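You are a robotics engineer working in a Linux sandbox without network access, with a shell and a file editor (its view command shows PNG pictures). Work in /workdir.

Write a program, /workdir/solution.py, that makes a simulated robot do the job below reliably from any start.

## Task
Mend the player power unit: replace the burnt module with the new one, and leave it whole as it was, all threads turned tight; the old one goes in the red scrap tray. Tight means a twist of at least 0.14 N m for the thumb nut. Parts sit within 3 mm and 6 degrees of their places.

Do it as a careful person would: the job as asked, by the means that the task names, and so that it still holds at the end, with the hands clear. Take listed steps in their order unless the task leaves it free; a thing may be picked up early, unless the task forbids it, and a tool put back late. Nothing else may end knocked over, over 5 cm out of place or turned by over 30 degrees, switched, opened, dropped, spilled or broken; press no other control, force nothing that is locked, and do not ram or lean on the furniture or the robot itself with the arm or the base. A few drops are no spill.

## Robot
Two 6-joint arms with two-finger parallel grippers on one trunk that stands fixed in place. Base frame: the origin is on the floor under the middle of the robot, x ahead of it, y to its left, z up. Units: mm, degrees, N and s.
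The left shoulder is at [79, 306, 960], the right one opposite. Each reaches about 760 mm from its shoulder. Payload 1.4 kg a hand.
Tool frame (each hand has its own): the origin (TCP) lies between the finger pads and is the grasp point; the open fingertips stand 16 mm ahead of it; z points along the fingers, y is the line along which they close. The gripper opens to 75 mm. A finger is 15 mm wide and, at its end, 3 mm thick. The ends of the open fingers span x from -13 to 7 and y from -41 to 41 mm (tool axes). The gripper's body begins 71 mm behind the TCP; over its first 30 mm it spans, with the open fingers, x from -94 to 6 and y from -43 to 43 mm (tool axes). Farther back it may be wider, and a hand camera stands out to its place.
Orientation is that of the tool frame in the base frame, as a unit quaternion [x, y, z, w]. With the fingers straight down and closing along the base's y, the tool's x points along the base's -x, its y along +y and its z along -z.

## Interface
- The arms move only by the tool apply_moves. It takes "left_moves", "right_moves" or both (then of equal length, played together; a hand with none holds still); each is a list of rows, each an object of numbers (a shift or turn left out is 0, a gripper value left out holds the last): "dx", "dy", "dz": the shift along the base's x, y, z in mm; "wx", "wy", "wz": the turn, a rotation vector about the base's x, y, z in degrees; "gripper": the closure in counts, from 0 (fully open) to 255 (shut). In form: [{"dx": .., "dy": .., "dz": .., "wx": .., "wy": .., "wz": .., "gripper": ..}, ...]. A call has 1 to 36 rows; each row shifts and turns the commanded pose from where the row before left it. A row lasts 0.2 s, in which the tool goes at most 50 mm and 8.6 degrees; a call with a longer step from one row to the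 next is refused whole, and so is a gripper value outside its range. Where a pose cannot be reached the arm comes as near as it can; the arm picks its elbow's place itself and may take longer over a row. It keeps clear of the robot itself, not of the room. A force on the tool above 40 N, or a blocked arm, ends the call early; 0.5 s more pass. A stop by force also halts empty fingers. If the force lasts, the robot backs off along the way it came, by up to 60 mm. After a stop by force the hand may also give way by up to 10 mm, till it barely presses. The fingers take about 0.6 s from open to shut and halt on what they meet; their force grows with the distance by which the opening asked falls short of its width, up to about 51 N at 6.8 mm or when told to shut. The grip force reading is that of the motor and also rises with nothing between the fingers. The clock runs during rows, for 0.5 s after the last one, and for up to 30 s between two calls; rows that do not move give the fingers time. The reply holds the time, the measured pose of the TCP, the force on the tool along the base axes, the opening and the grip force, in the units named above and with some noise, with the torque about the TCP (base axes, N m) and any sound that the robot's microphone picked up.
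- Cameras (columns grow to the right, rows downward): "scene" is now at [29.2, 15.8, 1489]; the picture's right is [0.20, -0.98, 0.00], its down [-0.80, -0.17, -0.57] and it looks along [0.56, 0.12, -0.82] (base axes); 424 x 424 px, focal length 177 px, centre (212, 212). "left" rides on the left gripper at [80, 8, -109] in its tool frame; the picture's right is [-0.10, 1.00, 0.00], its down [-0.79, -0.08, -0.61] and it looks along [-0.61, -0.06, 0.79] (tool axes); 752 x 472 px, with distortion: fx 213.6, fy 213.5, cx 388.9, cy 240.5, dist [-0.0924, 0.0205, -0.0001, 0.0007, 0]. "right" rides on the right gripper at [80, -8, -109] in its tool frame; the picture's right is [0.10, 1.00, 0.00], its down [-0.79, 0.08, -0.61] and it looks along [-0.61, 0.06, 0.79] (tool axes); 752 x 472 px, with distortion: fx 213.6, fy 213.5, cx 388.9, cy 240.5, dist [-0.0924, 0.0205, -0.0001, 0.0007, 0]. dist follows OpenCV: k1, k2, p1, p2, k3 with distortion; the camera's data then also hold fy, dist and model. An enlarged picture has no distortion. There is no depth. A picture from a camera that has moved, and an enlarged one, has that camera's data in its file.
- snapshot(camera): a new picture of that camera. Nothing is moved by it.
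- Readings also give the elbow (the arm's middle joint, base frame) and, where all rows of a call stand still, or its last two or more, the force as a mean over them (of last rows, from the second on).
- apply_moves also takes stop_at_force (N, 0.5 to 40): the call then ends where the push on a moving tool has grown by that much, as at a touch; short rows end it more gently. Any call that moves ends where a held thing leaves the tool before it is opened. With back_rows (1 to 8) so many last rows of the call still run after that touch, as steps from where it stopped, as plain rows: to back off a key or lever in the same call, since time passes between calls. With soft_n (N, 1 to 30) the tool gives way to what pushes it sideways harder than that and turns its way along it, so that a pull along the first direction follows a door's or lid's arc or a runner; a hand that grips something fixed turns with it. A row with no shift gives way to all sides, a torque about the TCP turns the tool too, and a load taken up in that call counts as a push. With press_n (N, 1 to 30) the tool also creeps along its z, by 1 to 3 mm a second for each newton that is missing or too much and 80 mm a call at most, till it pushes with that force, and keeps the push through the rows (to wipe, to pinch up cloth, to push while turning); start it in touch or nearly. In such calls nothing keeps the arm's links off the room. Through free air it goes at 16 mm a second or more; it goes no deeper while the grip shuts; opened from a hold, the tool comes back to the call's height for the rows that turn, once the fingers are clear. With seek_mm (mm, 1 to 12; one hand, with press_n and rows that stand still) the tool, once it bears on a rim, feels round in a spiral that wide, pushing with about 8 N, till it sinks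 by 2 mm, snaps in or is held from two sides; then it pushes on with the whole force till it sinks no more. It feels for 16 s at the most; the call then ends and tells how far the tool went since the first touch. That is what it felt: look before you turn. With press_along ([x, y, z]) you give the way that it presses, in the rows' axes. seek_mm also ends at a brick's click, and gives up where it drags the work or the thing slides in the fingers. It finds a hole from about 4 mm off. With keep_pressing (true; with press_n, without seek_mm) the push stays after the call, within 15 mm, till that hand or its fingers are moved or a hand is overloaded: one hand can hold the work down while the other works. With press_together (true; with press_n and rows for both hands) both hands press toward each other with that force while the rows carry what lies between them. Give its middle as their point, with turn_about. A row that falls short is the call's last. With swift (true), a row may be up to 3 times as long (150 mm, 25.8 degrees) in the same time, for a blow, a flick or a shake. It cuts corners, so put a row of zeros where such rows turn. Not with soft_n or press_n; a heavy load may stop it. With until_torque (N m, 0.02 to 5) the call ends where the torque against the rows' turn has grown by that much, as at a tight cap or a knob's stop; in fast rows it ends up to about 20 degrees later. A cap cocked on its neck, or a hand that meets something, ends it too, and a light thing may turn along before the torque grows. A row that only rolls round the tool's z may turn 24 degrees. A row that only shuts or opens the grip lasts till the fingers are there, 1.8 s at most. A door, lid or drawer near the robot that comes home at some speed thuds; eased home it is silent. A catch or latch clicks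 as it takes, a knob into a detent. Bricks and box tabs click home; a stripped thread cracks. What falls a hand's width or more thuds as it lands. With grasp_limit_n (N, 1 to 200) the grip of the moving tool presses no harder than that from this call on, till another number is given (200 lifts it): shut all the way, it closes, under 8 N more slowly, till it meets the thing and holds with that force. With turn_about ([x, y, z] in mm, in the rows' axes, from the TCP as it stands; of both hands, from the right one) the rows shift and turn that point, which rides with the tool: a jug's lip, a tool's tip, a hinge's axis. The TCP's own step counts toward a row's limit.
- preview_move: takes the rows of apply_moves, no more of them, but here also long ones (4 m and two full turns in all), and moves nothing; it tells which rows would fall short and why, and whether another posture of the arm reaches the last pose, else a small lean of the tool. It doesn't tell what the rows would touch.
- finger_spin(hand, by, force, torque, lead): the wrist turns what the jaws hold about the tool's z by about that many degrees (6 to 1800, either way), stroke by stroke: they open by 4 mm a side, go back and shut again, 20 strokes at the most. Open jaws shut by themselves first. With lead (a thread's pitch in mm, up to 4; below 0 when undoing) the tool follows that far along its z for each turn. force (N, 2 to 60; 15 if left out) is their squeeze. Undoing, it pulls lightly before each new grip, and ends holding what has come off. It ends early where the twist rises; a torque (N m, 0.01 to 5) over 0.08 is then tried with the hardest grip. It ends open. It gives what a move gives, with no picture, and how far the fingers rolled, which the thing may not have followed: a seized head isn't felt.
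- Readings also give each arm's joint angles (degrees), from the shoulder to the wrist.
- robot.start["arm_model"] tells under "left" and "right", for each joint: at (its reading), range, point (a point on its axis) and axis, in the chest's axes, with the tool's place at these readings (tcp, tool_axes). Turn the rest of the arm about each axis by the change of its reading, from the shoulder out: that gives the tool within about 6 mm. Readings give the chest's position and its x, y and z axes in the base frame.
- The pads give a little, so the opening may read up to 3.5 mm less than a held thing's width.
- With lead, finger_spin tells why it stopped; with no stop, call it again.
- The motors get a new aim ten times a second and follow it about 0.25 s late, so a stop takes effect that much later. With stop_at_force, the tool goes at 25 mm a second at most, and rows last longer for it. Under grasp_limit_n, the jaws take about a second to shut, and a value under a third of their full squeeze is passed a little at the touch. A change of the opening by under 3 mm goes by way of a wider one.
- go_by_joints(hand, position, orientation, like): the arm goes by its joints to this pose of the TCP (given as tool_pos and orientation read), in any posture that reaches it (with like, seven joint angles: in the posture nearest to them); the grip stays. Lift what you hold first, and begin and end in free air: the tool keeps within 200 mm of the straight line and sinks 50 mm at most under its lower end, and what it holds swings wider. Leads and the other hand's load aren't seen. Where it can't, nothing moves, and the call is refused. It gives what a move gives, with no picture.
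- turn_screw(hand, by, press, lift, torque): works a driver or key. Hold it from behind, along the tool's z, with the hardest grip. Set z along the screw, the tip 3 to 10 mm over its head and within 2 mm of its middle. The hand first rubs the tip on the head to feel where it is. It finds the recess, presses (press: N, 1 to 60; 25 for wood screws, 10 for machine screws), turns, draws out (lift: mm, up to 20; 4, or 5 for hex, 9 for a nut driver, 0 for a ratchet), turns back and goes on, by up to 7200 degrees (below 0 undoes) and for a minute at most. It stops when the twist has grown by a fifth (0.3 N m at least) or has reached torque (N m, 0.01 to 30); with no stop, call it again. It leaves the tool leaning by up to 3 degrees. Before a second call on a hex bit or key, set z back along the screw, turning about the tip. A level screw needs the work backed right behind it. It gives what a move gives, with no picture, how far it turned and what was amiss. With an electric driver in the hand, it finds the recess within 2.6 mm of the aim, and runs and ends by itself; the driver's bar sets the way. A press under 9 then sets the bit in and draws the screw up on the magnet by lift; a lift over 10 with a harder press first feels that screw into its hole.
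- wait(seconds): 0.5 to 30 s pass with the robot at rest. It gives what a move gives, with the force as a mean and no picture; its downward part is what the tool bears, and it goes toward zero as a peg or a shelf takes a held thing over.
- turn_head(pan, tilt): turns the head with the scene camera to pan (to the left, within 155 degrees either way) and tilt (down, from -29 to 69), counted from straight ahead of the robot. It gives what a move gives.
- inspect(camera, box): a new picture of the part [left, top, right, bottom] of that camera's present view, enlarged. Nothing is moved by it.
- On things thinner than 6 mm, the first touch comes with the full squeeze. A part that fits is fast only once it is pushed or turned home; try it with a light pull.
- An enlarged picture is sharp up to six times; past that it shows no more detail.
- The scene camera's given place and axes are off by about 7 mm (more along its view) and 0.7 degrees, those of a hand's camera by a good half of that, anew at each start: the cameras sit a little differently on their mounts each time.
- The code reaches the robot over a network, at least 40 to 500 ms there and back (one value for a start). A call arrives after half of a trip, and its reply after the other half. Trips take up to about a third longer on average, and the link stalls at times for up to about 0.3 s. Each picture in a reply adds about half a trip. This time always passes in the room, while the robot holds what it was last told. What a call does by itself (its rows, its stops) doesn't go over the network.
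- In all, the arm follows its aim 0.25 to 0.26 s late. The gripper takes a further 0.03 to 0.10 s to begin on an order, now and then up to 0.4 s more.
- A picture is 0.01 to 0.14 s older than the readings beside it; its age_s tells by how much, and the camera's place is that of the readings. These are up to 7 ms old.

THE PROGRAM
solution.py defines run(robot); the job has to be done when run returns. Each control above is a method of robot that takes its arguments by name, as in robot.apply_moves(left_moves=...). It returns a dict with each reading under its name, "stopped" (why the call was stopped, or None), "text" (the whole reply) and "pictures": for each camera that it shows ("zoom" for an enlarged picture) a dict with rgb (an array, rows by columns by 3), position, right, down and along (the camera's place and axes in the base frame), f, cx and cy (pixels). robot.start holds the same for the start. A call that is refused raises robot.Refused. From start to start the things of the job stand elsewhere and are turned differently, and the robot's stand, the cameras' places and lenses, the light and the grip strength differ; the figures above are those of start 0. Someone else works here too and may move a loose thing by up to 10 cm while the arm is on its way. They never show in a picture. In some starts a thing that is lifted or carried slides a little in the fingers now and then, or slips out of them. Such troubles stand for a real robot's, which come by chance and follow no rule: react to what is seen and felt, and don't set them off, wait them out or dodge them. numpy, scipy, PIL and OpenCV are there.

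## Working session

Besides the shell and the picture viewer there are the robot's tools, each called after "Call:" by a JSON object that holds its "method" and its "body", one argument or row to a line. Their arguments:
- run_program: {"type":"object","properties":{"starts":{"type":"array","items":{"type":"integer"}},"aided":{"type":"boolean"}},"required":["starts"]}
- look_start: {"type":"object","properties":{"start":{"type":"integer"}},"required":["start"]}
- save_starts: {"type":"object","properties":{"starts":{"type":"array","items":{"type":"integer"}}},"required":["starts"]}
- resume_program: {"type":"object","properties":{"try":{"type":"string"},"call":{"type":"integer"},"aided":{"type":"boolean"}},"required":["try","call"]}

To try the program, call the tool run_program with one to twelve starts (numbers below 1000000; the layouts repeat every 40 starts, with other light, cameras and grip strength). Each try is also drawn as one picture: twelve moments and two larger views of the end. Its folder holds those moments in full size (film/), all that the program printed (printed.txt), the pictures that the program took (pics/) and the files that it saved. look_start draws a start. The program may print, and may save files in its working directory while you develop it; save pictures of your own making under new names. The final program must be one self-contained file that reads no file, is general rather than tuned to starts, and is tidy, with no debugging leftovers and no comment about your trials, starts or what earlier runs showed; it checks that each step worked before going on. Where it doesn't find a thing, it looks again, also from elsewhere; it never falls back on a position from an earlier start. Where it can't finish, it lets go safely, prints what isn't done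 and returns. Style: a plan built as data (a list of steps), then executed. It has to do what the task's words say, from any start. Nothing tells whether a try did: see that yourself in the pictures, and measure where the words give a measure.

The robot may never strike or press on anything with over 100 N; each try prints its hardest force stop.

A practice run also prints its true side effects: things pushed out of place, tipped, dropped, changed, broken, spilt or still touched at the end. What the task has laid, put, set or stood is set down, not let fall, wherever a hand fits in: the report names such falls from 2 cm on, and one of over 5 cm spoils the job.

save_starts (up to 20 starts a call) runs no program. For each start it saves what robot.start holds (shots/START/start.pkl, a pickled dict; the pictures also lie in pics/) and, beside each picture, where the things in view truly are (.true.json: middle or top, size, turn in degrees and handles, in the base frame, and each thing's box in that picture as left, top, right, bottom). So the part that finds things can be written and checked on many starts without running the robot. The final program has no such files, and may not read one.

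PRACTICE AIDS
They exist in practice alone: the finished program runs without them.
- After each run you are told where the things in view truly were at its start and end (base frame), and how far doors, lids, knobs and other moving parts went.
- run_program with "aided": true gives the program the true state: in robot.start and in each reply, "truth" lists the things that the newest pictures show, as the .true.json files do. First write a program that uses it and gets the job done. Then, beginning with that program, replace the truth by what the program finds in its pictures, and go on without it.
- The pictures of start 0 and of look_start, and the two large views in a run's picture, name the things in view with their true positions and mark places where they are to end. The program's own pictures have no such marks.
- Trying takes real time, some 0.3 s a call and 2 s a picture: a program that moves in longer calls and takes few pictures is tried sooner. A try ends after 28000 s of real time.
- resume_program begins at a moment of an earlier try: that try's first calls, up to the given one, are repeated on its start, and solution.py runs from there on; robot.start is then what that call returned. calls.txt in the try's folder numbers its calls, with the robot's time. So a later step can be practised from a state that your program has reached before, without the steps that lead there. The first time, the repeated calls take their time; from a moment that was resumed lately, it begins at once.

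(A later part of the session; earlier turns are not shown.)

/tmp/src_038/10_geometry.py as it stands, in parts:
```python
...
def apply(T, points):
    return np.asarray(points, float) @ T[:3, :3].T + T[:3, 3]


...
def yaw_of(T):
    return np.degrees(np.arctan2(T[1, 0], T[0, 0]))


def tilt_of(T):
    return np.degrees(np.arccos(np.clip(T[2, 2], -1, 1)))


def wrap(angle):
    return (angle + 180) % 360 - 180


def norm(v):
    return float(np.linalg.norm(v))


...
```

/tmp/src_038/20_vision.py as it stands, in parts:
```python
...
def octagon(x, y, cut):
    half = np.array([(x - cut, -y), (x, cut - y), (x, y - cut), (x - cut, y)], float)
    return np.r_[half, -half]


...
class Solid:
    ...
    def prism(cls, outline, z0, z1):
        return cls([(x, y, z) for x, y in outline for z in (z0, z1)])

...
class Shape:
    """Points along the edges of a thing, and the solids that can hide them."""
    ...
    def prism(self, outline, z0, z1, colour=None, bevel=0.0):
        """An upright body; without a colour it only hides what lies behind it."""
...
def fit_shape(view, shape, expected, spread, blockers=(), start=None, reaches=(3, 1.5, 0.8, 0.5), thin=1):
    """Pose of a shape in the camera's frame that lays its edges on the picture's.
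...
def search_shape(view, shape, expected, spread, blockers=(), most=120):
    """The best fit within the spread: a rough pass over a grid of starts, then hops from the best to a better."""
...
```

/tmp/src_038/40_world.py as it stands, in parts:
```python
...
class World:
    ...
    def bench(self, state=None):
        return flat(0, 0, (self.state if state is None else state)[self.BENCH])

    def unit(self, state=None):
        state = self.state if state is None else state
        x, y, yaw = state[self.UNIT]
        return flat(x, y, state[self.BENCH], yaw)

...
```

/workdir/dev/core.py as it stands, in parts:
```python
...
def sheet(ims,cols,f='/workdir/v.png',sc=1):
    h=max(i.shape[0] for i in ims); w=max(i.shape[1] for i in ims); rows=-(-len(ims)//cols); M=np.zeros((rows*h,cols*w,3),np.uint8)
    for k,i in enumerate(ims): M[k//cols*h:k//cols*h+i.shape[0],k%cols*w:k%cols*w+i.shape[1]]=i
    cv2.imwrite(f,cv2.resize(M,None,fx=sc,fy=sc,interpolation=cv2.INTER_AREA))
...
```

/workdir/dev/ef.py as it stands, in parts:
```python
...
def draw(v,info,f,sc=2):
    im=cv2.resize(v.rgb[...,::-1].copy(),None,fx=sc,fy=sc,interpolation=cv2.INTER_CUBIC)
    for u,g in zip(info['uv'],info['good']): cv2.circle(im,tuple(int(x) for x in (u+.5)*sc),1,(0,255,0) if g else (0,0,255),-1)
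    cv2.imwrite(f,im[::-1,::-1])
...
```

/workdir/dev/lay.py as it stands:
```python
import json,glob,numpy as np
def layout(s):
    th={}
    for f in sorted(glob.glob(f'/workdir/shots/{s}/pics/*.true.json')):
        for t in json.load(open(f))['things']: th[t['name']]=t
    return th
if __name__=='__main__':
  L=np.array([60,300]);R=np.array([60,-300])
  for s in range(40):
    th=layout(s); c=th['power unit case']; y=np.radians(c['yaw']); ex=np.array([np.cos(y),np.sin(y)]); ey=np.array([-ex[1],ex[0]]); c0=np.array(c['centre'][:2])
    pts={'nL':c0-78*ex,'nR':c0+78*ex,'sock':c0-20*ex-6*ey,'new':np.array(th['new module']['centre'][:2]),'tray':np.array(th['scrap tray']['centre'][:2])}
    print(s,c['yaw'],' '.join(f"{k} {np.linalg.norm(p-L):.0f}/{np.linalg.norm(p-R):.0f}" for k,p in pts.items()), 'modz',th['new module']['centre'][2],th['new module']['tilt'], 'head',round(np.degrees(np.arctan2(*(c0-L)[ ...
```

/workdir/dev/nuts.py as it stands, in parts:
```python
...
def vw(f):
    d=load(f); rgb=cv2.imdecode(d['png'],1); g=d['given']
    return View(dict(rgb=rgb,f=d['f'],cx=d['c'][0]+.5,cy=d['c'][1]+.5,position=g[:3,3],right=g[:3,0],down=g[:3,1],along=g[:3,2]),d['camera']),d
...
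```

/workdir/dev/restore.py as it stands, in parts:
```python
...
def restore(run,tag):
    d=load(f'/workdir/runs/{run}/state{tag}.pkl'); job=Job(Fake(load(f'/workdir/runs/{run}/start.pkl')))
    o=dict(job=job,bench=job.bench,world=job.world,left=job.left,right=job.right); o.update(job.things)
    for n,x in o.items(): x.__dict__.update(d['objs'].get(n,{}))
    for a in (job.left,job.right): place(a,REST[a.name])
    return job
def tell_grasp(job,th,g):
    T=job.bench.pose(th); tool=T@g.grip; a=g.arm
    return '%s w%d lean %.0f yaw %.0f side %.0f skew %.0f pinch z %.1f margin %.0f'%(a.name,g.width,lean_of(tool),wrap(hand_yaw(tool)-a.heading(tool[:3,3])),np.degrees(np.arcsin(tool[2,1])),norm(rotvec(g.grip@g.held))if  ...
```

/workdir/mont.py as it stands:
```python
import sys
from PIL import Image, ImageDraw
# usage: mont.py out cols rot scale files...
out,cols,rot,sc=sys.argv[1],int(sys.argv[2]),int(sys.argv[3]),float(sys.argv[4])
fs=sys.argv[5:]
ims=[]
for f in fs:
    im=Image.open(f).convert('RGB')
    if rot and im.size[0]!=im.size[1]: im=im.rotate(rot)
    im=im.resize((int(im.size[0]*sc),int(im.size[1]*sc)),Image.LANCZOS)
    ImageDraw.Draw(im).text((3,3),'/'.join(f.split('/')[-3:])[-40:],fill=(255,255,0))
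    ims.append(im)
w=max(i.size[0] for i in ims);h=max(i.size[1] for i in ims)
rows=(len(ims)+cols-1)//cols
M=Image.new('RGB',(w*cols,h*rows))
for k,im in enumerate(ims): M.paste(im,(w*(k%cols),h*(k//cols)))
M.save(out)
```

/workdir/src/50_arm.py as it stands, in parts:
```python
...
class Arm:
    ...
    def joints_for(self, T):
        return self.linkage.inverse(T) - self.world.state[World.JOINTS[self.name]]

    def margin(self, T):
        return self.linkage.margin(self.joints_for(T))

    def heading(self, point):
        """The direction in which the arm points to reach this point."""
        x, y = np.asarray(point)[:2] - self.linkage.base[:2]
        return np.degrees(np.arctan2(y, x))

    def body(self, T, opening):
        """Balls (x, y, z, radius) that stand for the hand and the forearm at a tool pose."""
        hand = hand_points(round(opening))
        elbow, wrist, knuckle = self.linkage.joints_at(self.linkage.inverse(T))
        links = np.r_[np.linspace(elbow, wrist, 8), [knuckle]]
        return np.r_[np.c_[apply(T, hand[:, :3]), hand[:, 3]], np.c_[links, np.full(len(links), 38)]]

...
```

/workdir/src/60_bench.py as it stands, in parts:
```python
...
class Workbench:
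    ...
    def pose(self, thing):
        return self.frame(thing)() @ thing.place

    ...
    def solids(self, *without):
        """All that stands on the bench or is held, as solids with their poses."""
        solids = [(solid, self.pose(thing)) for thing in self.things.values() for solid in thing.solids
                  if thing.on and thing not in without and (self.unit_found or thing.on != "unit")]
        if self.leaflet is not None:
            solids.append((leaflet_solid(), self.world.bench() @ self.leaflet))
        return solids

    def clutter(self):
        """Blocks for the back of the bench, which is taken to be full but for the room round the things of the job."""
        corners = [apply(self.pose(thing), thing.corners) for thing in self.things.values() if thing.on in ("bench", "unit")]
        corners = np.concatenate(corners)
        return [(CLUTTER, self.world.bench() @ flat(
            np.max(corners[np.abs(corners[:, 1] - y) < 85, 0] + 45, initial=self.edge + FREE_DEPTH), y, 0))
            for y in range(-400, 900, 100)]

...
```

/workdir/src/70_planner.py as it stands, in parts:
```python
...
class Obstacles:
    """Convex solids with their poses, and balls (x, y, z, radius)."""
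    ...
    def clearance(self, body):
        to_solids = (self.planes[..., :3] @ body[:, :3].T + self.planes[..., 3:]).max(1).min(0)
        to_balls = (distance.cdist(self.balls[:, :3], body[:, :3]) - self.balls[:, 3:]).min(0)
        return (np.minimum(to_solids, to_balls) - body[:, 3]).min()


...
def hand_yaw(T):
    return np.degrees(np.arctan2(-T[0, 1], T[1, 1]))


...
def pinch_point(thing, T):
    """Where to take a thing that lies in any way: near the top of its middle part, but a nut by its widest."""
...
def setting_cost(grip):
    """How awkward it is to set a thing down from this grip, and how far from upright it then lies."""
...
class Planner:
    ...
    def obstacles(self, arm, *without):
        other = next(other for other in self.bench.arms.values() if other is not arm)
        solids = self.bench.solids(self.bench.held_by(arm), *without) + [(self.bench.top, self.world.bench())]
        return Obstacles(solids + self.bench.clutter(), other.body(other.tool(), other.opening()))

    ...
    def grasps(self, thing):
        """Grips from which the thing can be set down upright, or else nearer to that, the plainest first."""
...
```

```bash
cd /workdir && cat dev/restore.py; grep -n "!!!!!\|=====" runs/039_start{13,1,29}/log.txt | cut -c1-200
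```

```text
import sys; sys.path.insert(0,'/workdir/dev')
from plan40 import *
def restore(run,tag):
    d=load(f'/workdir/runs/{run}/state{tag}.pkl'); job=Job(Fake(load(f'/workdir/runs/{run}/start.pkl')))
    o=dict(job=job,bench=job.bench,world=job.world,left=job.left,right=job.right); o.update(job.things)
    for n,x in o.items(): x.__dict__.update(d['objs'].get(n,{}))
    for a in (job.left,job.right): place(a,REST[a.name])
    return job
def tell_grasp(job,th,g):
    T=job.bench.pose(th); tool=T@g.grip; a=g.arm
    return '%s w%d lean %.0f yaw %.0f side %.0f skew %.0f pinch z %.1f margin %.0f'%(a.name,g.width,lean_of(tool),wrap(hand_yaw(tool)-a.heading(tool[:3,3])),np.degrees(np.arcsin(tool[2,1])),norm(rotvec(g.grip@g.held))if 0 else apart(g.grip,inv(g.held))[1],(tool@inv(PINCH))[2,3]-job.world.bench()[2,3],a.margin(tool))
runs/039_start13/log.txt:1:===== 0 ('survey',)   0.0 #0 21:46:46 cpu 1
runs/039_start13/log.txt:12:===== 1 ('draw_near',)  27.8 #10 21:48:25 cpu 32
runs/039_start13/log.txt:30:===== 2 ('tie',)  63.4 #27 21:49:28 cpu 35
runs/039_start13/log.txt:35:===== 3 ('get', 'new module')  74.2 #31 21:49:53 cpu 40
runs/039_start13/log.txt:79:===== 4 ('scrap', 'new module') 162.2 #73 21:52:25 cpu 71
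runs/039_start13/log.txt:120:!!!!! scrap new module: the tray is not to be found
runs/039_start13/log.txt:162:===== 5 ('stand_clear',) 371.6 #156 21:59:25 cpu 152
runs/039_start13/log.txt:164:===== end 6 378.7 #157
runs/039_start1/log.txt:1:===== 0 ('survey',)   0.0 #0 21:46:50 cpu 1
runs/039_start1/log.txt:12:===== 1 ('draw_near',)  25.9 #10 21:48:24 cpu 30
runs/039_start1/log.txt:27:===== 2 ('tie',)  58.1 #24 21:49:23 cpu 34
runs/039_start1/log.txt:32:===== 3 ('get', 'new module')  71.9 #28 21:49:52 cpu 42
runs/039_start1/log.txt:73:===== 4 ('scrap', 'new module') 157.8 #67 21:52:48 cpu 83
runs/039_start1/log.txt:75:!!!!! scrap new module: the left arm stopped in row 8 (left hand): the held thing left the tool; the commanded pose is now the measured one
runs/039_start1/log.txt:112:===== 5 ('stand_clear',) 229.4 #103 21:55:16 cpu 119
runs/039_start1/log.txt:114:===== end 6 238.2 #104
runs/039_start29/log.txt:1:===== 0 ('survey',)   0.0 #0 21:47:26 cpu 2
runs/039_start29/log.txt:12:===== 1 ('draw_near',)  23.8 #10 21:48:38 cpu 28
runs/039_start29/log.txt:28:===== 2 ('tie',)  56.6 #25 21:49:35 cpu 30
runs/039_start29/log.txt:33:===== 3 ('get', 'new module')  67.3 #29 21:49:58 cpu 36
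runs/039_start29/log.txt:115:!!!!! get new module: the new module does not come into a good grip
runs/039_start29/log.txt:195:!!!!! get new module: the new module does not come into a good grip
runs/039_start29/log.txt:278:!!!!! get new module: the new module does not come into a good grip
runs/039_start29/log.txt:356:!!!!! get new module: the new module does not come into a good grip
```

```bash
cd /workdir && python3 mont.py v.png 3 0 0.6 runs/039_start25/v0{16,19,21,25,27,31}_newmodule.jpg
```

```text
(no output)
```

View /workdir/v.png

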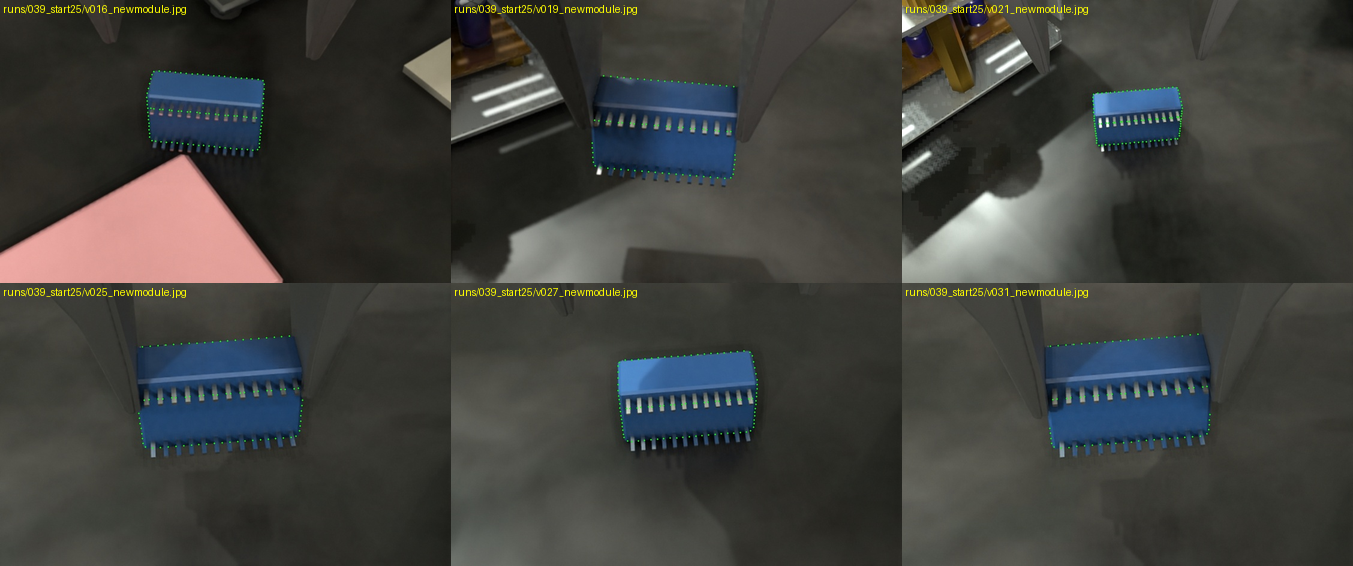

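```bash
cd /workdir/dev && cat plan40.py && cat > /tmp/g1.py <<'E'
import sys; sys.path.insert(0,'/workdir/dev')
from restore import *
job=restore('039_start25','_fail'); th=job.things['new module']; T=job.bench.pose(th)
print(th.on,T.round(2), job.bench.edge)
n=0
for g in job.planner.grasps(th):
    print(tell_grasp(job,th,g),'setting',setting_cost(g.grip)); n+=1
    if n>12: break
a=job.left
p=pinch_point(th,T)
for side in (1,-1):
  for lean in range(-30,46,15):
    across=side*T[:3,0]; ahead=np.cross(across,UP); ahead/=norm(ahead)
    sq=pose(p,np.c_[-ahead,across,np.cross(-ahead,across)]); true=sq@pose(R=rot(y=-lean))@PINCH
    ob=job.planner.obstacles(a,th)
    print(side,lean,'yaw',round(wrap(hand_yaw(true)-a.heading(p))),'margin %.0f'%a.margin(true),'clear %.1f'%ob.clearance(a.body(true,46)),'cost',setting_cost(inv(T)@true),a.joints_for(true).round())
print(a.linkage.low,a.linkage.high)
E
python3 /tmp/g1.py
```

```text
"""offline check of the planner on the true layouts"""
from core import *
from lay import layout
import sys
class Fake:
    Refused=Exception
    def __init__(s,st): s.start=st
def setup(s):
    st=load(f'/workdir/shots/{s}/start.pkl'); job=Job(Fake(st)); b=job.bench; tr=layout(s); c=tr['power unit case']
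    job.world.state[World.UNIT]=*c['centre'][:2],c['yaw']; b.unit_found=True
    p=np.array(tr['parts pad']['centre'][:2] if 'parts pad' in tr else (665,-55)); p0=np.array([round((p[0]-15)/50)*50+15,round((p[1]+5)/50)*50-5])
    b.edge=p0[0]-225; b.leaflet=flat(p0[0]-183,p0[1]-108,0)
    for n,k in (('tray','scrap tray'),('pad','parts pad'),('new module','new module')):
        if k in tr:
            t=tr[k]; th=job.things[n]; R=rot(z=t['yaw'])@rot(x=t['tilt'] if t['tilt']>45 else 0,y=t['tilt'] if t['tilt']<45 else 0); b.put(th,'bench',pose(np.array(t['centre'])-R@th.middle,R))
    for a in (job.left,job.right): place(a,REST[a.name])
    return job
def place(a,T):
    r=a.link.readings=dict(a.link.readings); r[a.name+'_tool_pos']=T[:3,3]; r[a.name+'_orientation']=Rotation.from_matrix(T[:3,:3]).as_quat()
def setunit(job,T): job.world.state[World.UNIT]=*T[:2,3],yaw_of(T)
if __name__=='__main__':
  for s in map(int,sys.argv[1:] or range(40)):
    job=setup(s); P=job.planner; L=job.left; t0=time.time(); U0=job.world.unit(); out=[]
    try:
        way=P.working_place(); U=way[-1]; setunit(job,U);  x,y=U[:2,3]
        near = {k:(x+v[0],y+v[1]) for k,v in ASIDE.items()}
        for n in NUTS+('cover','clamp','heat sink'):
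            t=job.things[n]; t.on='left'; t.place=inv(t.grip_pose(lean=25 if n in('clamp','heat sink') else None)); t.width=t.grip.width
            tool=P.parking(L,t,L,near.get(n,(x+25,y+150)))
            if tool is None: out.append('NONE'); t.on=None; continue
            job.bench.put(t,'bench',tool@t.place); pass
        t=job.things['burnt module']; t.on='left'; t.place=inv(t.grip_pose(lean=25)); t.width=20; tool=P.tray_spot(L,t)
        def vp(th):
            b=job.bench; T=b.pose(th); top=np.r_[apply(T,th.middle)[:2],apply(T,th.corners)[:,2].max()]; on=th.on; th.on=None; r=[]
            for a in (L,job.right):
                V=P.viewpoint(a,top,th.size.max()/2); r.append('-' if V is None else '%d/%d/%d/%d'%(norm(V[:2,3]-top[:2]),V[2,3]-top[2],lean_of(V),wrap(hand_yaw(V)-a.heading(top))))
            th.on=on; return r
        if os.environ.get('VP'): out=[vp(job.things['tray'])]
        out.append('tray '+('NONE' if tool is None else '%.0f'%lean_of(tool))); t.on=None
        m=job.things['new module']; m.seen_by='left'
        if os.environ.get('VP'): out.append(vp(m)); raise Setback('')
        job.stand_back=lambda a:place(a,REST[a.name])
        def pick(th,g):
            T=job.bench.pose(th)@g.grip; out.append('| %s pick w%d l%.0f y%.0f side%.0f sk%.0f z%.0f'%(g.arm.name[0],g.width,lean_of(T),wrap(hand_yaw(T)-g.arm.heading(T[:3,3])),np.degrees(np.arcsin(T[2,1])),apart(g.grip,inv(g.held))[1],(T@inv(PINCH))[2,3]-750)); P.route(g.arm,shifted(T,dz=32),g.width+14); place(g.arm,shifted(T,dz=16)); th.on,th.place,th.width=g.arm.name,g.held,g.width
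        def lay(a,th,tool):
            if tool is None: raise Setback('no spot')
            P.route(a,shifted(tool,dz=18),th.width); T=tool@th.place; ax=np.abs(T[2,:3]).argmax(); v=T[:3,ax]*np.sign(T[2,ax]); c=np.cross(v,UP)
            T=turned(T,rot(*(np.degrees(np.arcsin(norm(c)))*c/(norm(c)+1e-9))),apply(T,th.middle)); T=shifted(T,dz=750-lowest(th,T))
            job.bench.put(th,'bench',T); place(a,shifted(tool,dz=36)); out.append('put %s l%.0f'%(T[:2,3].round(0).astype(int),lean_of(tool)))
        job.pick,job.lay_down=pick,lay; job.in_hand=lambda a,t:True; job.fetch(m,L)
    except Setback as e: out.append(str(e))
    print(s,int(job.bench.edge),*out,'%.1fs'%(time.time()-t0))
bench [[ -0.19   0.01   0.98 433.91]
 [  0.98  -0.     0.19 371.79]
 [  0.01   1.    -0.01 760.21]
 [  0.     0.     0.     1.  ]] 287.0
left w32 lean 10 yaw 0 side 0 skew 0 pinch z 18.6 margin 32 setting 130.5
left w32 lean 15 yaw 0 side 0 skew 0 pinch z 18.6 margin 36 setting 130.5
left w32 lean 5 yaw 0 side 0 skew 0 pinch z 18.6 margin 29 setting 130.5
left w32 lean -0 yaw 0 side 0 skew 0 pinch z 18.6 margin 25 setting 130.5
left w32 lean 10 yaw 0 side 0 skew 0 pinch z 20.6 margin 32 setting 130.5
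left w32 lean 15 yaw 0 side 0 skew 0 pinch z 20.6 margin 36 setting 130.5
left w32 lean -5 yaw 0 side 0 skew 0 pinch z 18.6 margin 21 setting 130.5
left w32 lean 5 yaw 0 side 0 skew 0 pinch z 20.6 margin 29 setting 130.5
left w32 lean -0 yaw 0 side 0 skew 0 pinch z 20.6 margin 25 setting 130.5
left w32 lean 10 yaw 0 side 0 skew 0 pinch z 22.6 margin 32 setting 130.5
left w32 lean 10 yaw 0 side 6 skew 6 pinch z 18.6 margin 32 setting 130.5
left w32 lean 10 yaw 0 side -6 skew 6 pinch z 18.6 margin 32 setting 130.5
left w32 lean 15 yaw 0 side 0 skew 0 pinch z 22.6 margin 36 setting 130.5
1 -30 yaw 0 margin -29 clear -32.3 cost 61.38302746356102 [ 10. 100.  -8. 117.  -0.  -4.]
1 -15 yaw 0 margin 11 clear -5.6 cost 130.5 [10. 64. 58. 73. -0. -4.]
1 0 yaw 0 margin 25 clear 7.7 cost 130.5 [10. 47. 86. 47. -0. -4.]
1 15 yaw 0 margin 36 clear 1.9 cost 130.5 [ 10.  34. 107.  23.  -0.  -4.]
1 30 yaw 0 margin 45 clear -4.3 cost 130.5 [ 10.  26. 126.  -3.  -0.  -4.]
1 45 yaw 0 margin 33 clear -7.6 cost 146.88302746340725 [ 10.  24. 142. -32.  -0.  -4.]
-1 -30 yaw -180 margin -58 clear -13.2 cost 146.88302746340725 [ 10.  25. 147. -22.  -0. 176.]
-1 -15 yaw -180 margin -58 clear -4.9 cost 130.5 [ 10.  24. 132.   8.  -0. 176.]
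-1 0 yaw -180 margin -58 clear -1.6 cost 130.5 [ 10.  31. 114.  35.  -0. 176.]
-1 15 yaw -180 margin -58 clear 2.9 cost 130.5 [ 10.  42.  93.  59.  -0. 176.]
-1 30 yaw -180 margin -58 clear -12.4 cost 130.5 [ 10.  57.  68.  84.  -0. 176.]
-1 45 yaw -180 margin -58 clear -34.2 cost 61.38302746356104 [ 10.  84.  22. 119.   0. 176.]
[-173.  -88.    2.  -88.  -88. -118.] [148. 118. 175.  88.  88. 118.]
```

```bash
cd /workdir/dev && cat > /tmp/g2.py <<'E'
import sys; sys.path.insert(0,'/workdir/dev')
from restore import *
job=restore('039_start25','_fail'); th=job.things['new module']; T=job.bench.pose(th); a=job.left; b=job.bench
p=pinch_point(th,T)
for lean in (-15,0,15,30,45):
    across=T[:3,0]; ahead=np.cross(across,UP); ahead/=norm(ahead)
    sq=pose(p,np.c_[-ahead,across,np.cross(-ahead,across)]); true=sq@pose(R=rot(y=-lean))@PINCH
    body=a.body(true,46)
    groups={'top':[(b.top,job.world.bench())],'clutter':b.clutter(),'solids':b.solids(th)}
    out=[]
    for n,g in groups.items():
        o=Obstacles(g); c=[o.clearance(x[None]) for x in body]; i=int(np.argmin(c)); out.append('%s %.1f %s'%(n,c[i],apply(inv(true),body[i,:3]).round()))
    print(lean,out)
print(job.world.unit()[:3,3],yaw_of(job.world.unit()))
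E
python3 /tmp/g2.py; python3 plan40.py 25 29; sed -n 79,162p ../runs/039_start13/log.txt | grep -v "  off " | cut -c1-200
```

```text
-15 ['top 12.4 [ -5. -26.  16.]', 'clutter -5.6 [-65. -45. -50.]', 'solids 11.9 [ -3. -41. -40.]']
0 ['top 13.5 [ -5. -26.  16.]', 'clutter 7.7 [-65. -45. -50.]', 'solids 10.5 [  7. -38. -30.]']
15 ['top 11.8 [  7. -26.  16.]', 'clutter 25.4 [-65. -45. -50.]', 'solids 1.9 [  7. -41. -40.]']
30 ['top 10.7 [  7. -26.  16.]', 'clutter 46.2 [-65. -45. -50.]', 'solids -4.3 [  7. -45. -50.]']
45 ['top 10.0 [  7. -26.  16.]', 'clutter 67.8 [-94. -43. -71.]', 'solids -7.6 [  7. -45. -50.]']
[405.93 234.04 750.31] -93.71817525150217
25 290 tray 35 | r pick w32 l45 y-47 side0 sk0 z21 put [410  53] l-25 | l pick w20 l15 y91 side0 sk0 z13 3.4s
29 290 tray 25 | r pick w32 l30 y-92 side0 sk0 z19 put [441  76] l30 | l pick w32 l10 y74 side0 sk0 z19 put [385 385] l10 | l pick w32 l-25 y-0 side0 sk0 z19 put [410 369] l45 | l pick w20 l15 y90 side0 sk0 z13 8.3s
===== 4 ('scrap', 'new module') 162.2 #73 21:52:25 cpu 71
167.2 #74 l travel<go_over U [289.8  65.2 100.8] F [-1.3, 1.3, -0.5] op 18.5   
167.2 #75 v026_find_tray l ['0.55 [484. -81. 758.] y90 t0'] 3.1s
175.2 #76 l travel<stand_back U [-185.2 -230.6  225. ] F [0.2, -0.2, 0.4] op 18.5   
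175.2 #80 v027_find_tray s [] 0.1s
175.2 #80 v028_find_tray s ['0.91 [485. -72. 761.] y91 t0'] 1.7s
183.5 #81 l travel<go_over U [295.2  62.9 108.9] F [0.6, -0.3, 0.3] op 18.5   
183.5 #82 v029_find_tray l ['0.65 [484. -78. 759.] y90 t0'] 3.1s
191.9 #83 l travel<stand_back U [-185.2 -236.8  220.5] F [0.0, 0.5, 0.7] op 18.5   
196.5 #84 r travel<go_over U [266.2  50.8 100. ] F [-2.5, -0.6, -0.1] op 50.0   
196.5 #85 v030_find_tray r ['0.73 [478. -73. 759.] y-89 t0'] 2.4s
203.2 #86 r travel<stand_back U [ 598.  -192.8  222.9] F [0.5, -0.7, -0.2] op 50.0   
208.6 #87 l travel<go_over U [294.9  55.7 103.1] F [0.6, -0.9, 0.0] op 18.5   
208.6 #88 v031_find_tray l ['0.56 [482. -77. 759.] y91 t0'] 2.6s
216.8 #89 l travel<stand_back U [-185.8 -233.   223.9] F [0.9, -0.5, 1.3] op 18.5   
221.5 #90 r travel<go_over U [264.8 152.4 100.9] F [3.4, 0.4, -0.1] op 50.0   
221.5 #91 v032_find_tray r ['0.47 [482. -71. 758.] y91 t0'] 1.5s
230.2 #92 r travel<go_over U [427.3  41.4 137. ] F [1.6, 0.3, 0.0] op 50.0   
230.2 #93 v033_find_tray r ['0.79 [475. -81. 759.] y91 t0'] 1.8s
235.8 #94 r travel<stand_back U [ 598.4 -190.9  226.8] F [0.7, 0.0, 1.4] op 50.0   
241.4 #95 l travel<go_over U [303.4  52.2 102.9] F [-1.6, 1.9, 0.7] op 18.5   
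241.4 #96 v034_find_tray l ['0.60 [484. -77. 758.] y91 t0'] 2.9s
250.0 #97 l travel<stand_back U [-185.9 -231.6  223.7] F [0.6, 0.2, -0.4] op 18.5   
260.2 #98 l travel<go_over U [121.7  30.7  99.5] F [-3.0, 1.8, -1.1] op 18.5   
260.2 #99 v035_find_tray l [] 2.2s
265.1 #100 l travel<go_over U [ 95.3 109.5 100.2] F [2.6, -0.4, -1.1] op 18.5   
265.1 #101 v036_find_tray l ['0.36 [484. -79. 758.] y91 t0'] 2.3s
274.9 #102 l travel<go_over U [-29.1  18.4 140.3] F [-2.5, -0.4, -0.4] op 18.5   
274.9 #103 v037_find_tray l [] 0.1s
278.3 #104 l travel<go_over U [-44.1  86.3 100.3] F [-1.0, 0.0, -0.4] op 18.5   
278.3 #105 v038_find_tray l [] 0.1s
281.3 #106 l travel<go_over U [-180.4   -0.2   99.6] F [0.4, 0.1, 0.5] op 18.5   
281.3 #107 v039_find_tray l [] 0.1s
284.0 #108 l travel<go_over U [-184.8   99.3  139.8] F [-4.0, -0.4, -1.5] op 18.5   
284.0 #109 v040_find_tray l [] 0.1s
287.6 #110 l travel<go_over U [-330.4  -10.8  100.8] F [1.1, 1.3, 0.8] op 18.5   
287.6 #111 v041_find_tray l [] 0.1s
290.4 #112 l travel<go_over U [-314.9   62.8   91.8] F [-2.6, -1.0, -0.7] op 18.5   
290.4 #113 v042_find_tray l [] 0.1s
296.1 #114 l travel<go_over U [298.3  70.6 106.3] F [-3.2, 1.8, -0.9] op 18.5   
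296.1 #115 v043_find_tray l ['0.55 [482. -79. 758.] y-90 t0'] 3.0s
!!!!! scrap new module: the tray is not to be found
301.7 #116 l travel<go_over U [294.4  61.4  99.1] F [-0.1, -0.4, 0.8] op 18.5   
301.7 #117 v044_find_tray l ['0.72 [480. -78. 758.] y-90 t0'] 3.6s
301.7 #118 v045_find_tray l ['0.81 [480. -77. 759.] y90 t0'] 2.8s
301.7 #119 v046_tray l sc 0.84 n 120 d [1.1 0.2 1.2] [ 0.1  0.2 -0. ] 2.6s
315.0 #120 l travel<set_down U [175.5  10.1  34.6] F [0.2, 0.1, -0.4] op 18.5   
315.0 #121 v047_newmodule l sc 0.99 n 72 d [-0.8 -0.1  0.4] [0.3 0.2 0.2] 0.2s
316.8 #122 l set_down<lay_down U [175.7  12.5  19.3] F [-0.5, 1.4, 0.0] op 18.5   
317.9 #123 l sink<set_down U [175.6  13.3  13.7] F [-2.9, 1.3, 1.5] op 18.5   
319.2 #124 l sink<set_down U [176.   13.3  13.3] F [-1.0, 1.2, 4.4] op 18.5   
320.5 #125 l push<set_down U [176.   13.9  14.4] F [-0.6, 1.6, 0.3] op 18.5 lead -1.8  
321.6 #126 l grip<let_go U [176.4  14.9  11.9] F [-0.5, -0.6, 0.2] op 33.8 lead -2.9  
323.1 #127 l shift<let_go U [175.4  14.   44.7] F [1.4, -1.6, -0.5] op 33.8   
323.1 #128 v048_newmodule l sc 0.99 n 109 d [0.1 0.2 1.7] [ 0.1 -0.4 -0.3] 1.8s
330.1 #129 l travel<stand_back U [-188.3 -231.   226.5] F [0.1, 1.3, -0.1] op 33.8   
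334.9 #130 r travel<close_in U [174.1  14.9  49. ] F [-0.9, -0.2, -0.7] op 34.2   
334.9 #131 v049_newmodule r sc 1.00 n 108 d [ 0.4 -1.   0.2] [-0.8  0.2  0.4] 2.3s
338.9 #132 r settle<close_in U [179.8  13.1  24.9] F [-0.9, -1.0, 0.1] op 34.2   
339.8 #133 r settle<close_in U [178.9  14.9  23.4] F [2.1, 1.7, 0.8] op 34.2   
340.7 #134 r settle<close_in U [176.9  14.   24.3] F [0.3, -1.2, 0.3] op 34.2   
340.7 #135 v050_newmodule r sc 0.99 n 109 d [-0.4  1.1 -1.3] [-0.3 -0.   0. ] 1.1s
343.3 #136 r settle<close_in U [175.   17.6  15.6] F [-1.9, -2.2, -0.4] op 34.2   
344.1 #137 r settle<close_in U [174.9  15.1  13.8] F [-2.4, -1.6, -0.7] op 34.2   
345.2 #138 r grip<shut_on U [175.8  13.7  12.4] F [-2.4, -1.7, -0.1] op 19.0   
346.4 #139 r shift<pick U [174.3  14.7  29. ] F [2.2, 1.2, -0.7] op 19.0   
346.4 #140 v051_newmodule r sc 1.00 n 73 d [ 0.2 -0.1  0.1] [ 0.2 -0.   0.4] 0.3s
349.9 #141 r travel<go_over U [298.9  58.1  98.6] F [2.4, 3.2, 0.2] op 19.0   
349.9 #142 v052_find_tray r ['0.69 [481. -74. 759.] y91 t0'] 1.7s
349.9 #143 v053_find_tray r ['0.74 [482. -74. 758.] y-89 t0'] 1.9s
349.9 #144 v054_tray r sc 0.84 n 117 d [ 0.1 -3.7 -1.1] [ 0.4 -0.6 -0. ] 1.6s
359.2 #145 r travel<scrap U [291.   53.4  46.1] F [-0.3, 0.4, -0.3] op 19.0   
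359.2 #146 v055_tray r sc 0.79 n 98 d [-1.2 -0.9  1. ] [ 2.8 -0.3 -0.2] 2.4s
363.9 #147 r travel<set_down U [292.6  52.   34.8] F [-1.1, -0.9, -0.5] op 19.0   
363.9 #148 v056_newmodule r sc 0.97 n 73 d [ 0.9  0.4 -0.4] [-0.7 -0.4 -0.9] 0.1s
365.5 #149 r set_down<lay_down U [293.3  51.2  21.5] F [0.2, 0.3, -0.1] op 19.0   
366.6 #150 r sink<set_down U [294.1  50.7  14.1] F [-0.4, -0.1, 2.7] op 19.0   
367.7 #151 r sink<set_down U [293.9  50.7  13.8] F [-0.3, 0.4, 3.0] op 19.0   
369.0 #152 r push<set_down U [293.8  50.7  14.2] F [0.5, 0.9, 1.2] op 19.0 lead -1.7  
370.1 #153 r grip<let_go U [293.9  50.8  14.2] F [-0.3, 0.7, 0.3] op 34.0 lead -2.1  
371.6 #154 r shift<let_go U [293.7  51.6  48. ] F [1.6, 1.2, -0.9] op 34.0   
371.6 #155 v057_newmodule r sc 1.00 n 108 d [-0.6 -0.6  0.4] [0.2 0.3 0.6] 0.8s
371.6 #156 v058_tray r sc 0.81 n 104 d [-0.3  0.6  0.3] [0.2 0.2 0. ] 1.3s
===== 5 ('stand_clear',) 371.6 #156 21:59:25 cpu 152
```

```bash
cd /workdir && python3 mont.py v.png 3 0 0.7 runs/039_start13/v0{26,29,30,31,33,45}_find_tray.jpg
```

```text
(no output)
```

View /workdir/v.png

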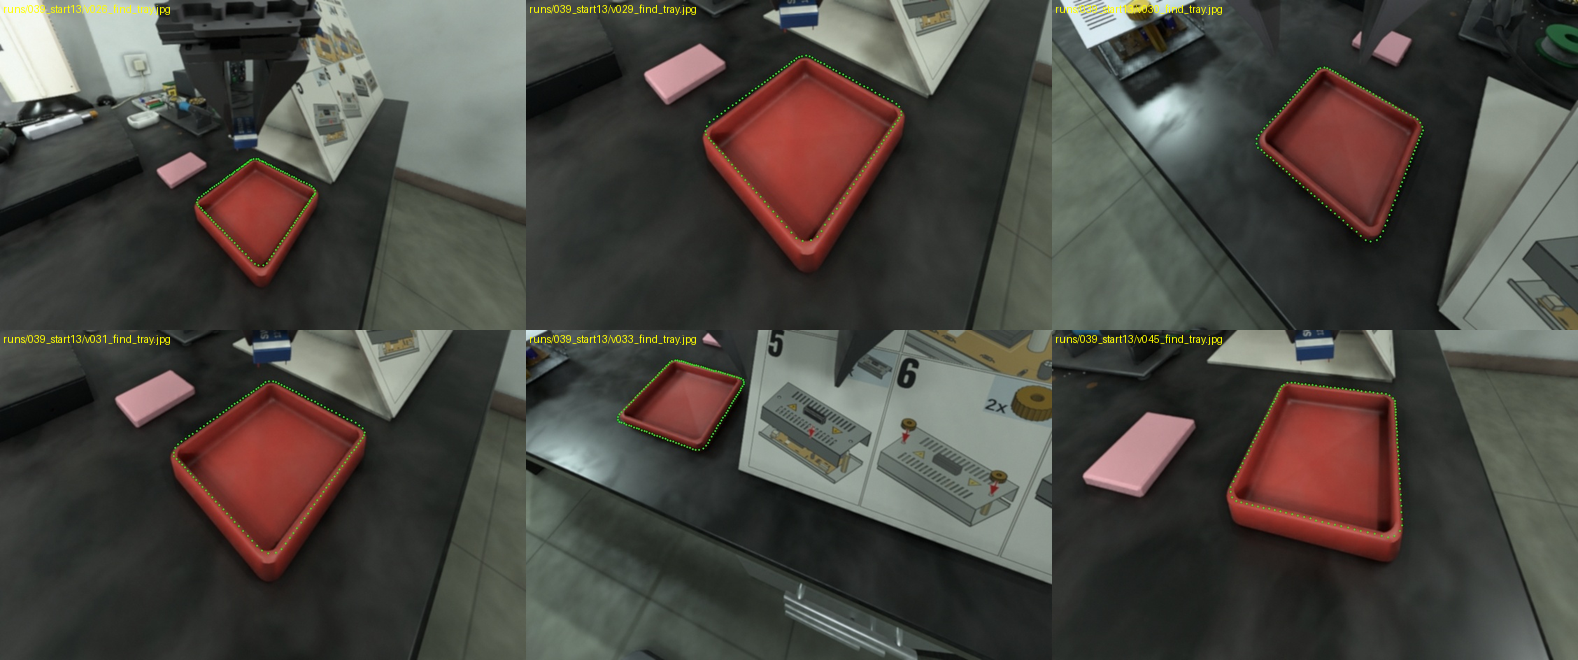

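```bash
cd /workdir/dev && cat findset.py nuts.py | head -60; cat ed.py; ls ../runs/03[789]*/v*_tray.pkl | wc -l
```

```text
"""offline test of pick_out on saved views"""
import sys; sys.path.insert(0,'/workdir/dev')
from nuts import *
import core
from plan40 import Fake, place
KEY={'leftnut':'thumb nut','rightnut':'thumb nut','cover':'vented cover','clamp':'heat sink clamp','heatsink':'heat sink','burntmodule':'burnt module','newmodule':'new module','tray':'scrap tray','pad':'parts pad'}
_jobs={}
def setup(f):
    v,d=vw(f); run=os.path.dirname(f)
    if run not in _jobs: _jobs.clear(); _jobs[run]=Job(Fake(load(run+'/start.pkl')))
    job=_jobs[run]; b=job.bench; w=job.world; tr=d['truth'] or []
    w.state[World.UNIT]=*d['U'][:2,3],yaw_of(d['U']); w.state[World.BENCH]=d['U'][2,3]; w.camera=lambda view,state=None:d['C']
    first=int(os.path.basename(f)[1:4])<=2 and 'cover' in f
    b.unit_found=not first; b.edge=200 if first else 310
    cov=[t for t in tr if t['name']=='vented cover']; closed=bool(cov) and cov[0]['centre'][2]>788
    for t in b.things.values():
        if t.name=='case' or (closed and t.name=='cover'): t.on,t.place='unit',t.seat.place
        else: t.on=None
    for t in tr:
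        th={'scrap tray':'tray','parts pad':'pad','vented cover':'cover'}.get(t['name'])
        if th and not b.things[th].on and not first and int(os.path.basename(f)[1:4])>8:
            b.put(b.things[th],'bench',flat(*t['centre'][:2],d['U'][2,3],t['yaw']))
    def blockers(*wo):
        s=b.solids(*wo)
        if v.camera!='scene': s+=[(x,v.given@inv(w.mounts[v.camera])) for x in finger_solids(50)]
        return s
    b.blockers=blockers
    return job,v,d,first
def test(f,nm=None,show=None):
    job,v,d,first=setup(f); b=job.bench; nm=nm or f.split('_')[-1][:-4]; th={k.replace(' ',''):t for k,t in b.things.items()}[nm]
    t0=time.time(); b.dbg=None; S=b.pick_out(v,th,16 if first and nm=='cover' else None); dt=time.time()-t0; T=S[0].pose if S else None
    C=d['C']; tr=[t for t in d['truth'] or [] if t['name']==KEY[nm]]
    vis=[t for t in tr if v.inside(v.project(apply(inv(C),np.array(t['centre']))),15) and t['centre'][2]>745]
    cov=[t for t in d['truth'] or [] if t['name']=='vented cover']
    if cov and cov[0]['centre'][2]>788 and nm in('clamp','heatsink','burntmodule'): vis=[]
    if T is None: res='miss' if vis else 'none'; err=None
    else:
        m=apply(T,th.middle); e=[(norm(np.cross(np.array(t['centre'])-C[:3,3],m-C[:3,3]))/norm(m-C[:3,3]),t) for t in tr]
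        err,t=min(e,key=lambda x:x[0]) if e else (99,None); res='ok' if err<(22 if v.camera=='scene' or nm in('tray','cover') else 16) else 'FALSE'
        if res=='ok' and abs(tilt_of(T)-t['tilt'])>30: res='tilt'
    msg='%-20s %-11s %s %-5s %.1fs'%(f[14:].split('_find')[0].split('_new')[0],nm,v.camera[0],res,dt)
    if T is not None: msg+=' worth %.2f %s tilt %.0f'%(S[0].worth,apply(T,th.middle).round(0),tilt_of(T))+' next %s'%([(round(float(x.worth),2),*x.pose[:2,3].astype(int).tolist()) for x in S[1:3]],)
    if res in('miss','tilt'): msg+=' true %s'%[(t['centre'],t['tilt']) for t in vis]
    if show is not None:
        im=draw(v,[] if T is None else [(th.shape,inv(C)@T)],sc=1); cv2.putText(im,f[-34:-4]+' '+nm+' '+res,(4,16),0,.55,(0,255,255),1); show.append(im)
    return res,msg
if __name__=='__main__':
    import collections; n=collections.Counter()
    files=sorted(glob.glob('/workdir/runs/'+sys.argv[1]))
    for f in files:
        res,msg=test(f,sys.argv[2] if len(sys.argv)>2 else None); n[res]+=1
        if res!='none' and not(res=='ok' and 'tray' in f and ('worth 0.9' in msg or 'worth 0.8' in msg)): print(msg,flush=True)
    print(n)
import sys; sys.path.insert(0,'/workdir/dev')
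from core import *
def vw(f):
    d=load(f); rgb=cv2.imdecode(d['png'],1); g=d['given']
    return View(dict(rgb=rgb,f=d['f'],cx=d['c'][0]+.5,cy=d['c'][1]+.5,position=g[:3,3],right=g[:3,0],down=g[:3,1],along=g[:3,2]),d['camera']),d
def shp(hub=6,bore=3.75,col=ANY):
    s=Shape(1.2).prism(circle(0,0,10.8),4,14,ORANGE,0.4).patch(circle(0,0,3.1,12),14,col,1.5)
def sub(p,a,b,n=1):
    p='/workdir/src/'+p; s=open(p).read(); assert s.count(a)>=1,(p,a); assert n!=1 or s.count(a)==1,(p,a,s.count(a)); open(p,'w').write(s.replace(a,b))
def between(p,a,b,new):
    p='/workdir/src/'+p; s=open(p).read(); i=s.index(a); j=s.index(b,i+1) if b else len(s); open(p,'w').write(s[:i]+new+s[j:])
268
```

```bash
cd /workdir/dev && cat > /tmp/t1.py <<'E'
import sys; sys.path.insert(0,'/workdir/dev')
from nuts import *
from scipy.optimize import minimize
fs=sorted(glob.glob('/workdir/runs/03[789]*/v???_tray.pkl'))
D=[vw(f) for f in fs]; print(len(D))
def mk(x,y,cut,z0,z1,bev):
    s=Shape(3).prism(octagon(x,y,cut),z0,z1,RED,bev); s.solids=[]; return s
def ev(p,show=None):
    s=mk(*p); sc=[]
    for v,d in D:
        T=d['fit'][0]; bl=d['blockers']
        f=fit_shape(v,s,T,np.diag([3,3,3,1,1,3.])**2,bl); sc.append(f.score)
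        if show is not None: show.append(draw(v,[(s,f.pose,bl)],sc=1))
    return np.array(sc)
print('old',np.array([d['fit'][1] for v,d in D]))
for p in ((50,45,3,0,20,1.5),(50,45,2,0,20,1.5),(50,45,4,0,20,1.5),(50,45,3,0,20,2.5),(50,45,3,0,20,0.8),(49.5,44.5,3,0,20,1.5),(50,45,3,0,19,1.5),(50,45,3,1,20,1.5)):
    r=ev(p); print(p,r.mean().round(3),r.min().round(2))
sh=[]; print(ev((50,45,3,0,20,1.5),sh)); sheet(sh[::3][:9],3,sc=.7)
E
python3 /tmp/t1.py
```

```text
52
old [0.86 0.84 0.8  0.72 0.81 0.75 0.   0.91 0.77 0.88 0.83 0.9  0.92 0.88 0.92 0.88 0.87 0.83 0.82 0.85 0.67 0.68 0.83 0.85 0.88 0.88 0.82 0.92 0.91 0.89 0.88 0.78 0.81
 0.74 0.9  0.91 0.85 0.81 0.98 0.86 0.87 0.83 0.84 0.84 0.79 0.81 0.83 0.77 0.82 0.94 0.79 0.82]
(50, 45, 3, 0, 20, 1.5) 0.694 0.31
(50, 45, 2, 0, 20, 1.5) 0.681 0.3
(50, 45, 4, 0, 20, 1.5) 0.718 0.32
(50, 45, 3, 0, 20, 2.5) 0.664 0.31
(50, 45, 3, 0, 20, 0.8) 0.708 0.31
(49.5, 44.5, 3, 0, 20, 1.5) 0.685 0.32
(50, 45, 3, 0, 19, 1.5) 0.681 0.31
(50, 45, 3, 1, 20, 1.5) 0.67 0.32
[0.66 0.88 0.78 0.31 0.72 0.84 0.64 0.79 0.82 0.78 0.91 0.92 0.88 0.76 0.88 0.86 0.89 0.77 0.58 0.61 0.53 0.49 0.39 0.6  0.63 0.68 0.69 0.68 0.78 0.77 0.76 0.59 0.57
 0.49 0.46 0.84 0.94 0.61 0.83 0.76 0.41 0.63 0.85 0.59 0.46 0.5  0.44 0.56 0.74 0.92 0.83 0.85]
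```

View /workdir/v.png

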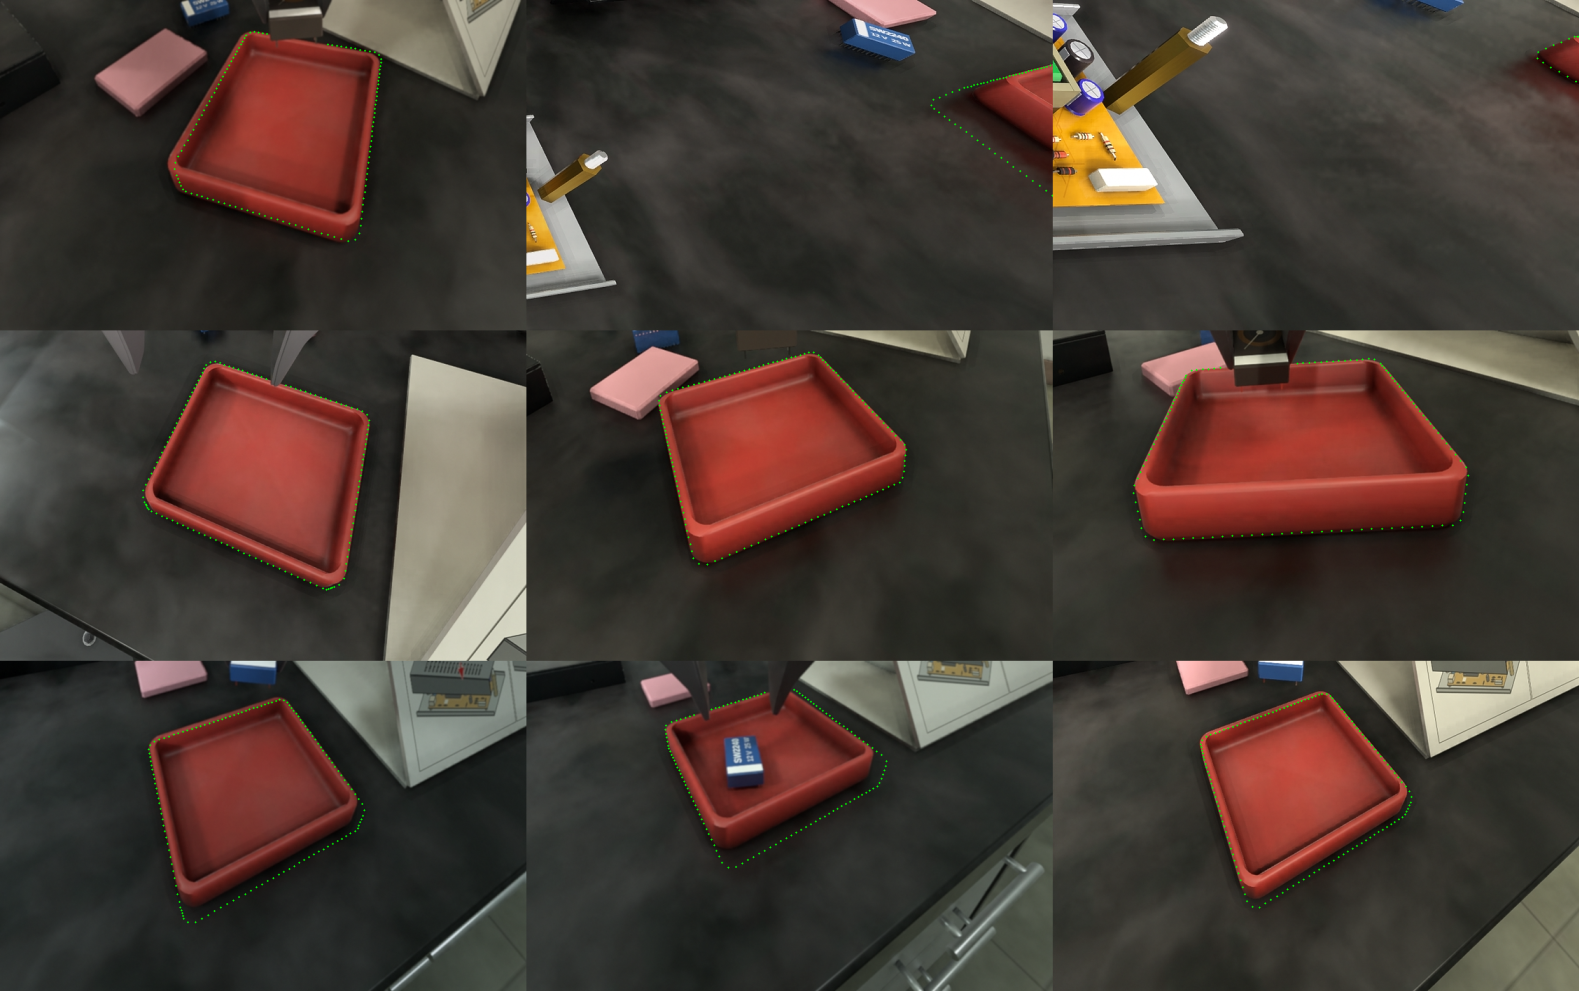

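```bash
cd /workdir/dev && grep -h -A12 '"scrap tray"' ../shots/13/pics/*scene.true.json 2>/dev/null | tr -d ' \n' | cut -c1-300; echo; cat > /tmp/t1.py <<'E'
import sys; sys.path.insert(0,'/workdir/dev')
from nuts import *
fs=sorted(glob.glob('/workdir/runs/03[89]*/v???_tray.pkl'))
D=[vw(f) for f in fs][::2]; print(len(D))
def mk(x,y,cut,z0,z1,bev):
    s=Shape(3).prism(octagon(x,y,cut),z0,z1,RED,bev); s.solids=[]; return s
S=np.diag([8,8,8,2,2,4.])**2
s=mk(50,45,4,0,20,1.5); starts=[search_shape(v,s,d['fit'][0],S,d['blockers']).pose for v,d in D]
def ev(p,show=None):
    s=mk(*p); sc=[]; z=[]
    for (v,d),T in zip(D,starts):
        bl=d['blockers']
        f=fit_shape(v,s,T,S,bl); sc.append(f.score); W=d['C']@f.pose; z.append((W[2,3]-d['U'][2,3],tilt_of(W)))
        if show is not None: show.append(draw(v,[(s,f.pose,bl)],sc=1))
    return np.array(sc),np.array(z)
p=[50,45,4,0,20,1.5]; best=ev(p)[0].mean()
for it in range(2):
  for i,st in ((1,.7),(2,1),(4,1),(5,.6)):
    for sg in (1,-1):
        while 1:
            q=list(p); q[i]+=sg*st
            if q[5]<=0 or q[2]<=.5: break
            r=ev(q)[0].mean()
            if r>best+.002: best,p=r,q
            else: break
  print(p,best)
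sh=[]; r,z=ev(p,sh); print(r,z.T); sheet(sh[:9],3,sc=.7)
E
python3 /tmp/t1.py
```

```text
{"time_s":0.0,"things":[{"name":"powerunitcase","centre":[537.0,145.0,780.0],"size":[176.0,92.0,61.0],"yaw":-116.0,"tilt":0,"foot_top_z":[750.0,811.0],"box":[185,193,228,222]},{"name":"ventedcover","centre":[537.0,145.0,793.0],"size":[176.0,98.0,54.0],"yaw":-116.0,"tilt":0,"foot_top_z":[766.0,820.0]

18
[50, 45, 5, 0, 20, 1.5] 0.8881807330641797
[50, 45, 5, 0, 20, 1.5] 0.8881807330641797
[0.84 0.9  0.97 0.85 0.92 0.88 0.91 0.87 0.89 0.88 0.94 0.82 0.91 0.86 0.87 0.87 0.89 0.9 ] [[ 2.28  1.41  0.87 -4.52 -2.2   3.41  2.29 -0.78 -1.09 -3.91  2.02  0.63  2.3  -0.42 -2.33  7.95 -0.2   0.88]
 [ 1.    1.21  1.37  1.69  0.83  2.23  0.63  1.51  0.85  2.05  2.86  1.02  1.09  1.4   0.43  0.52  1.06  1.16]]
```

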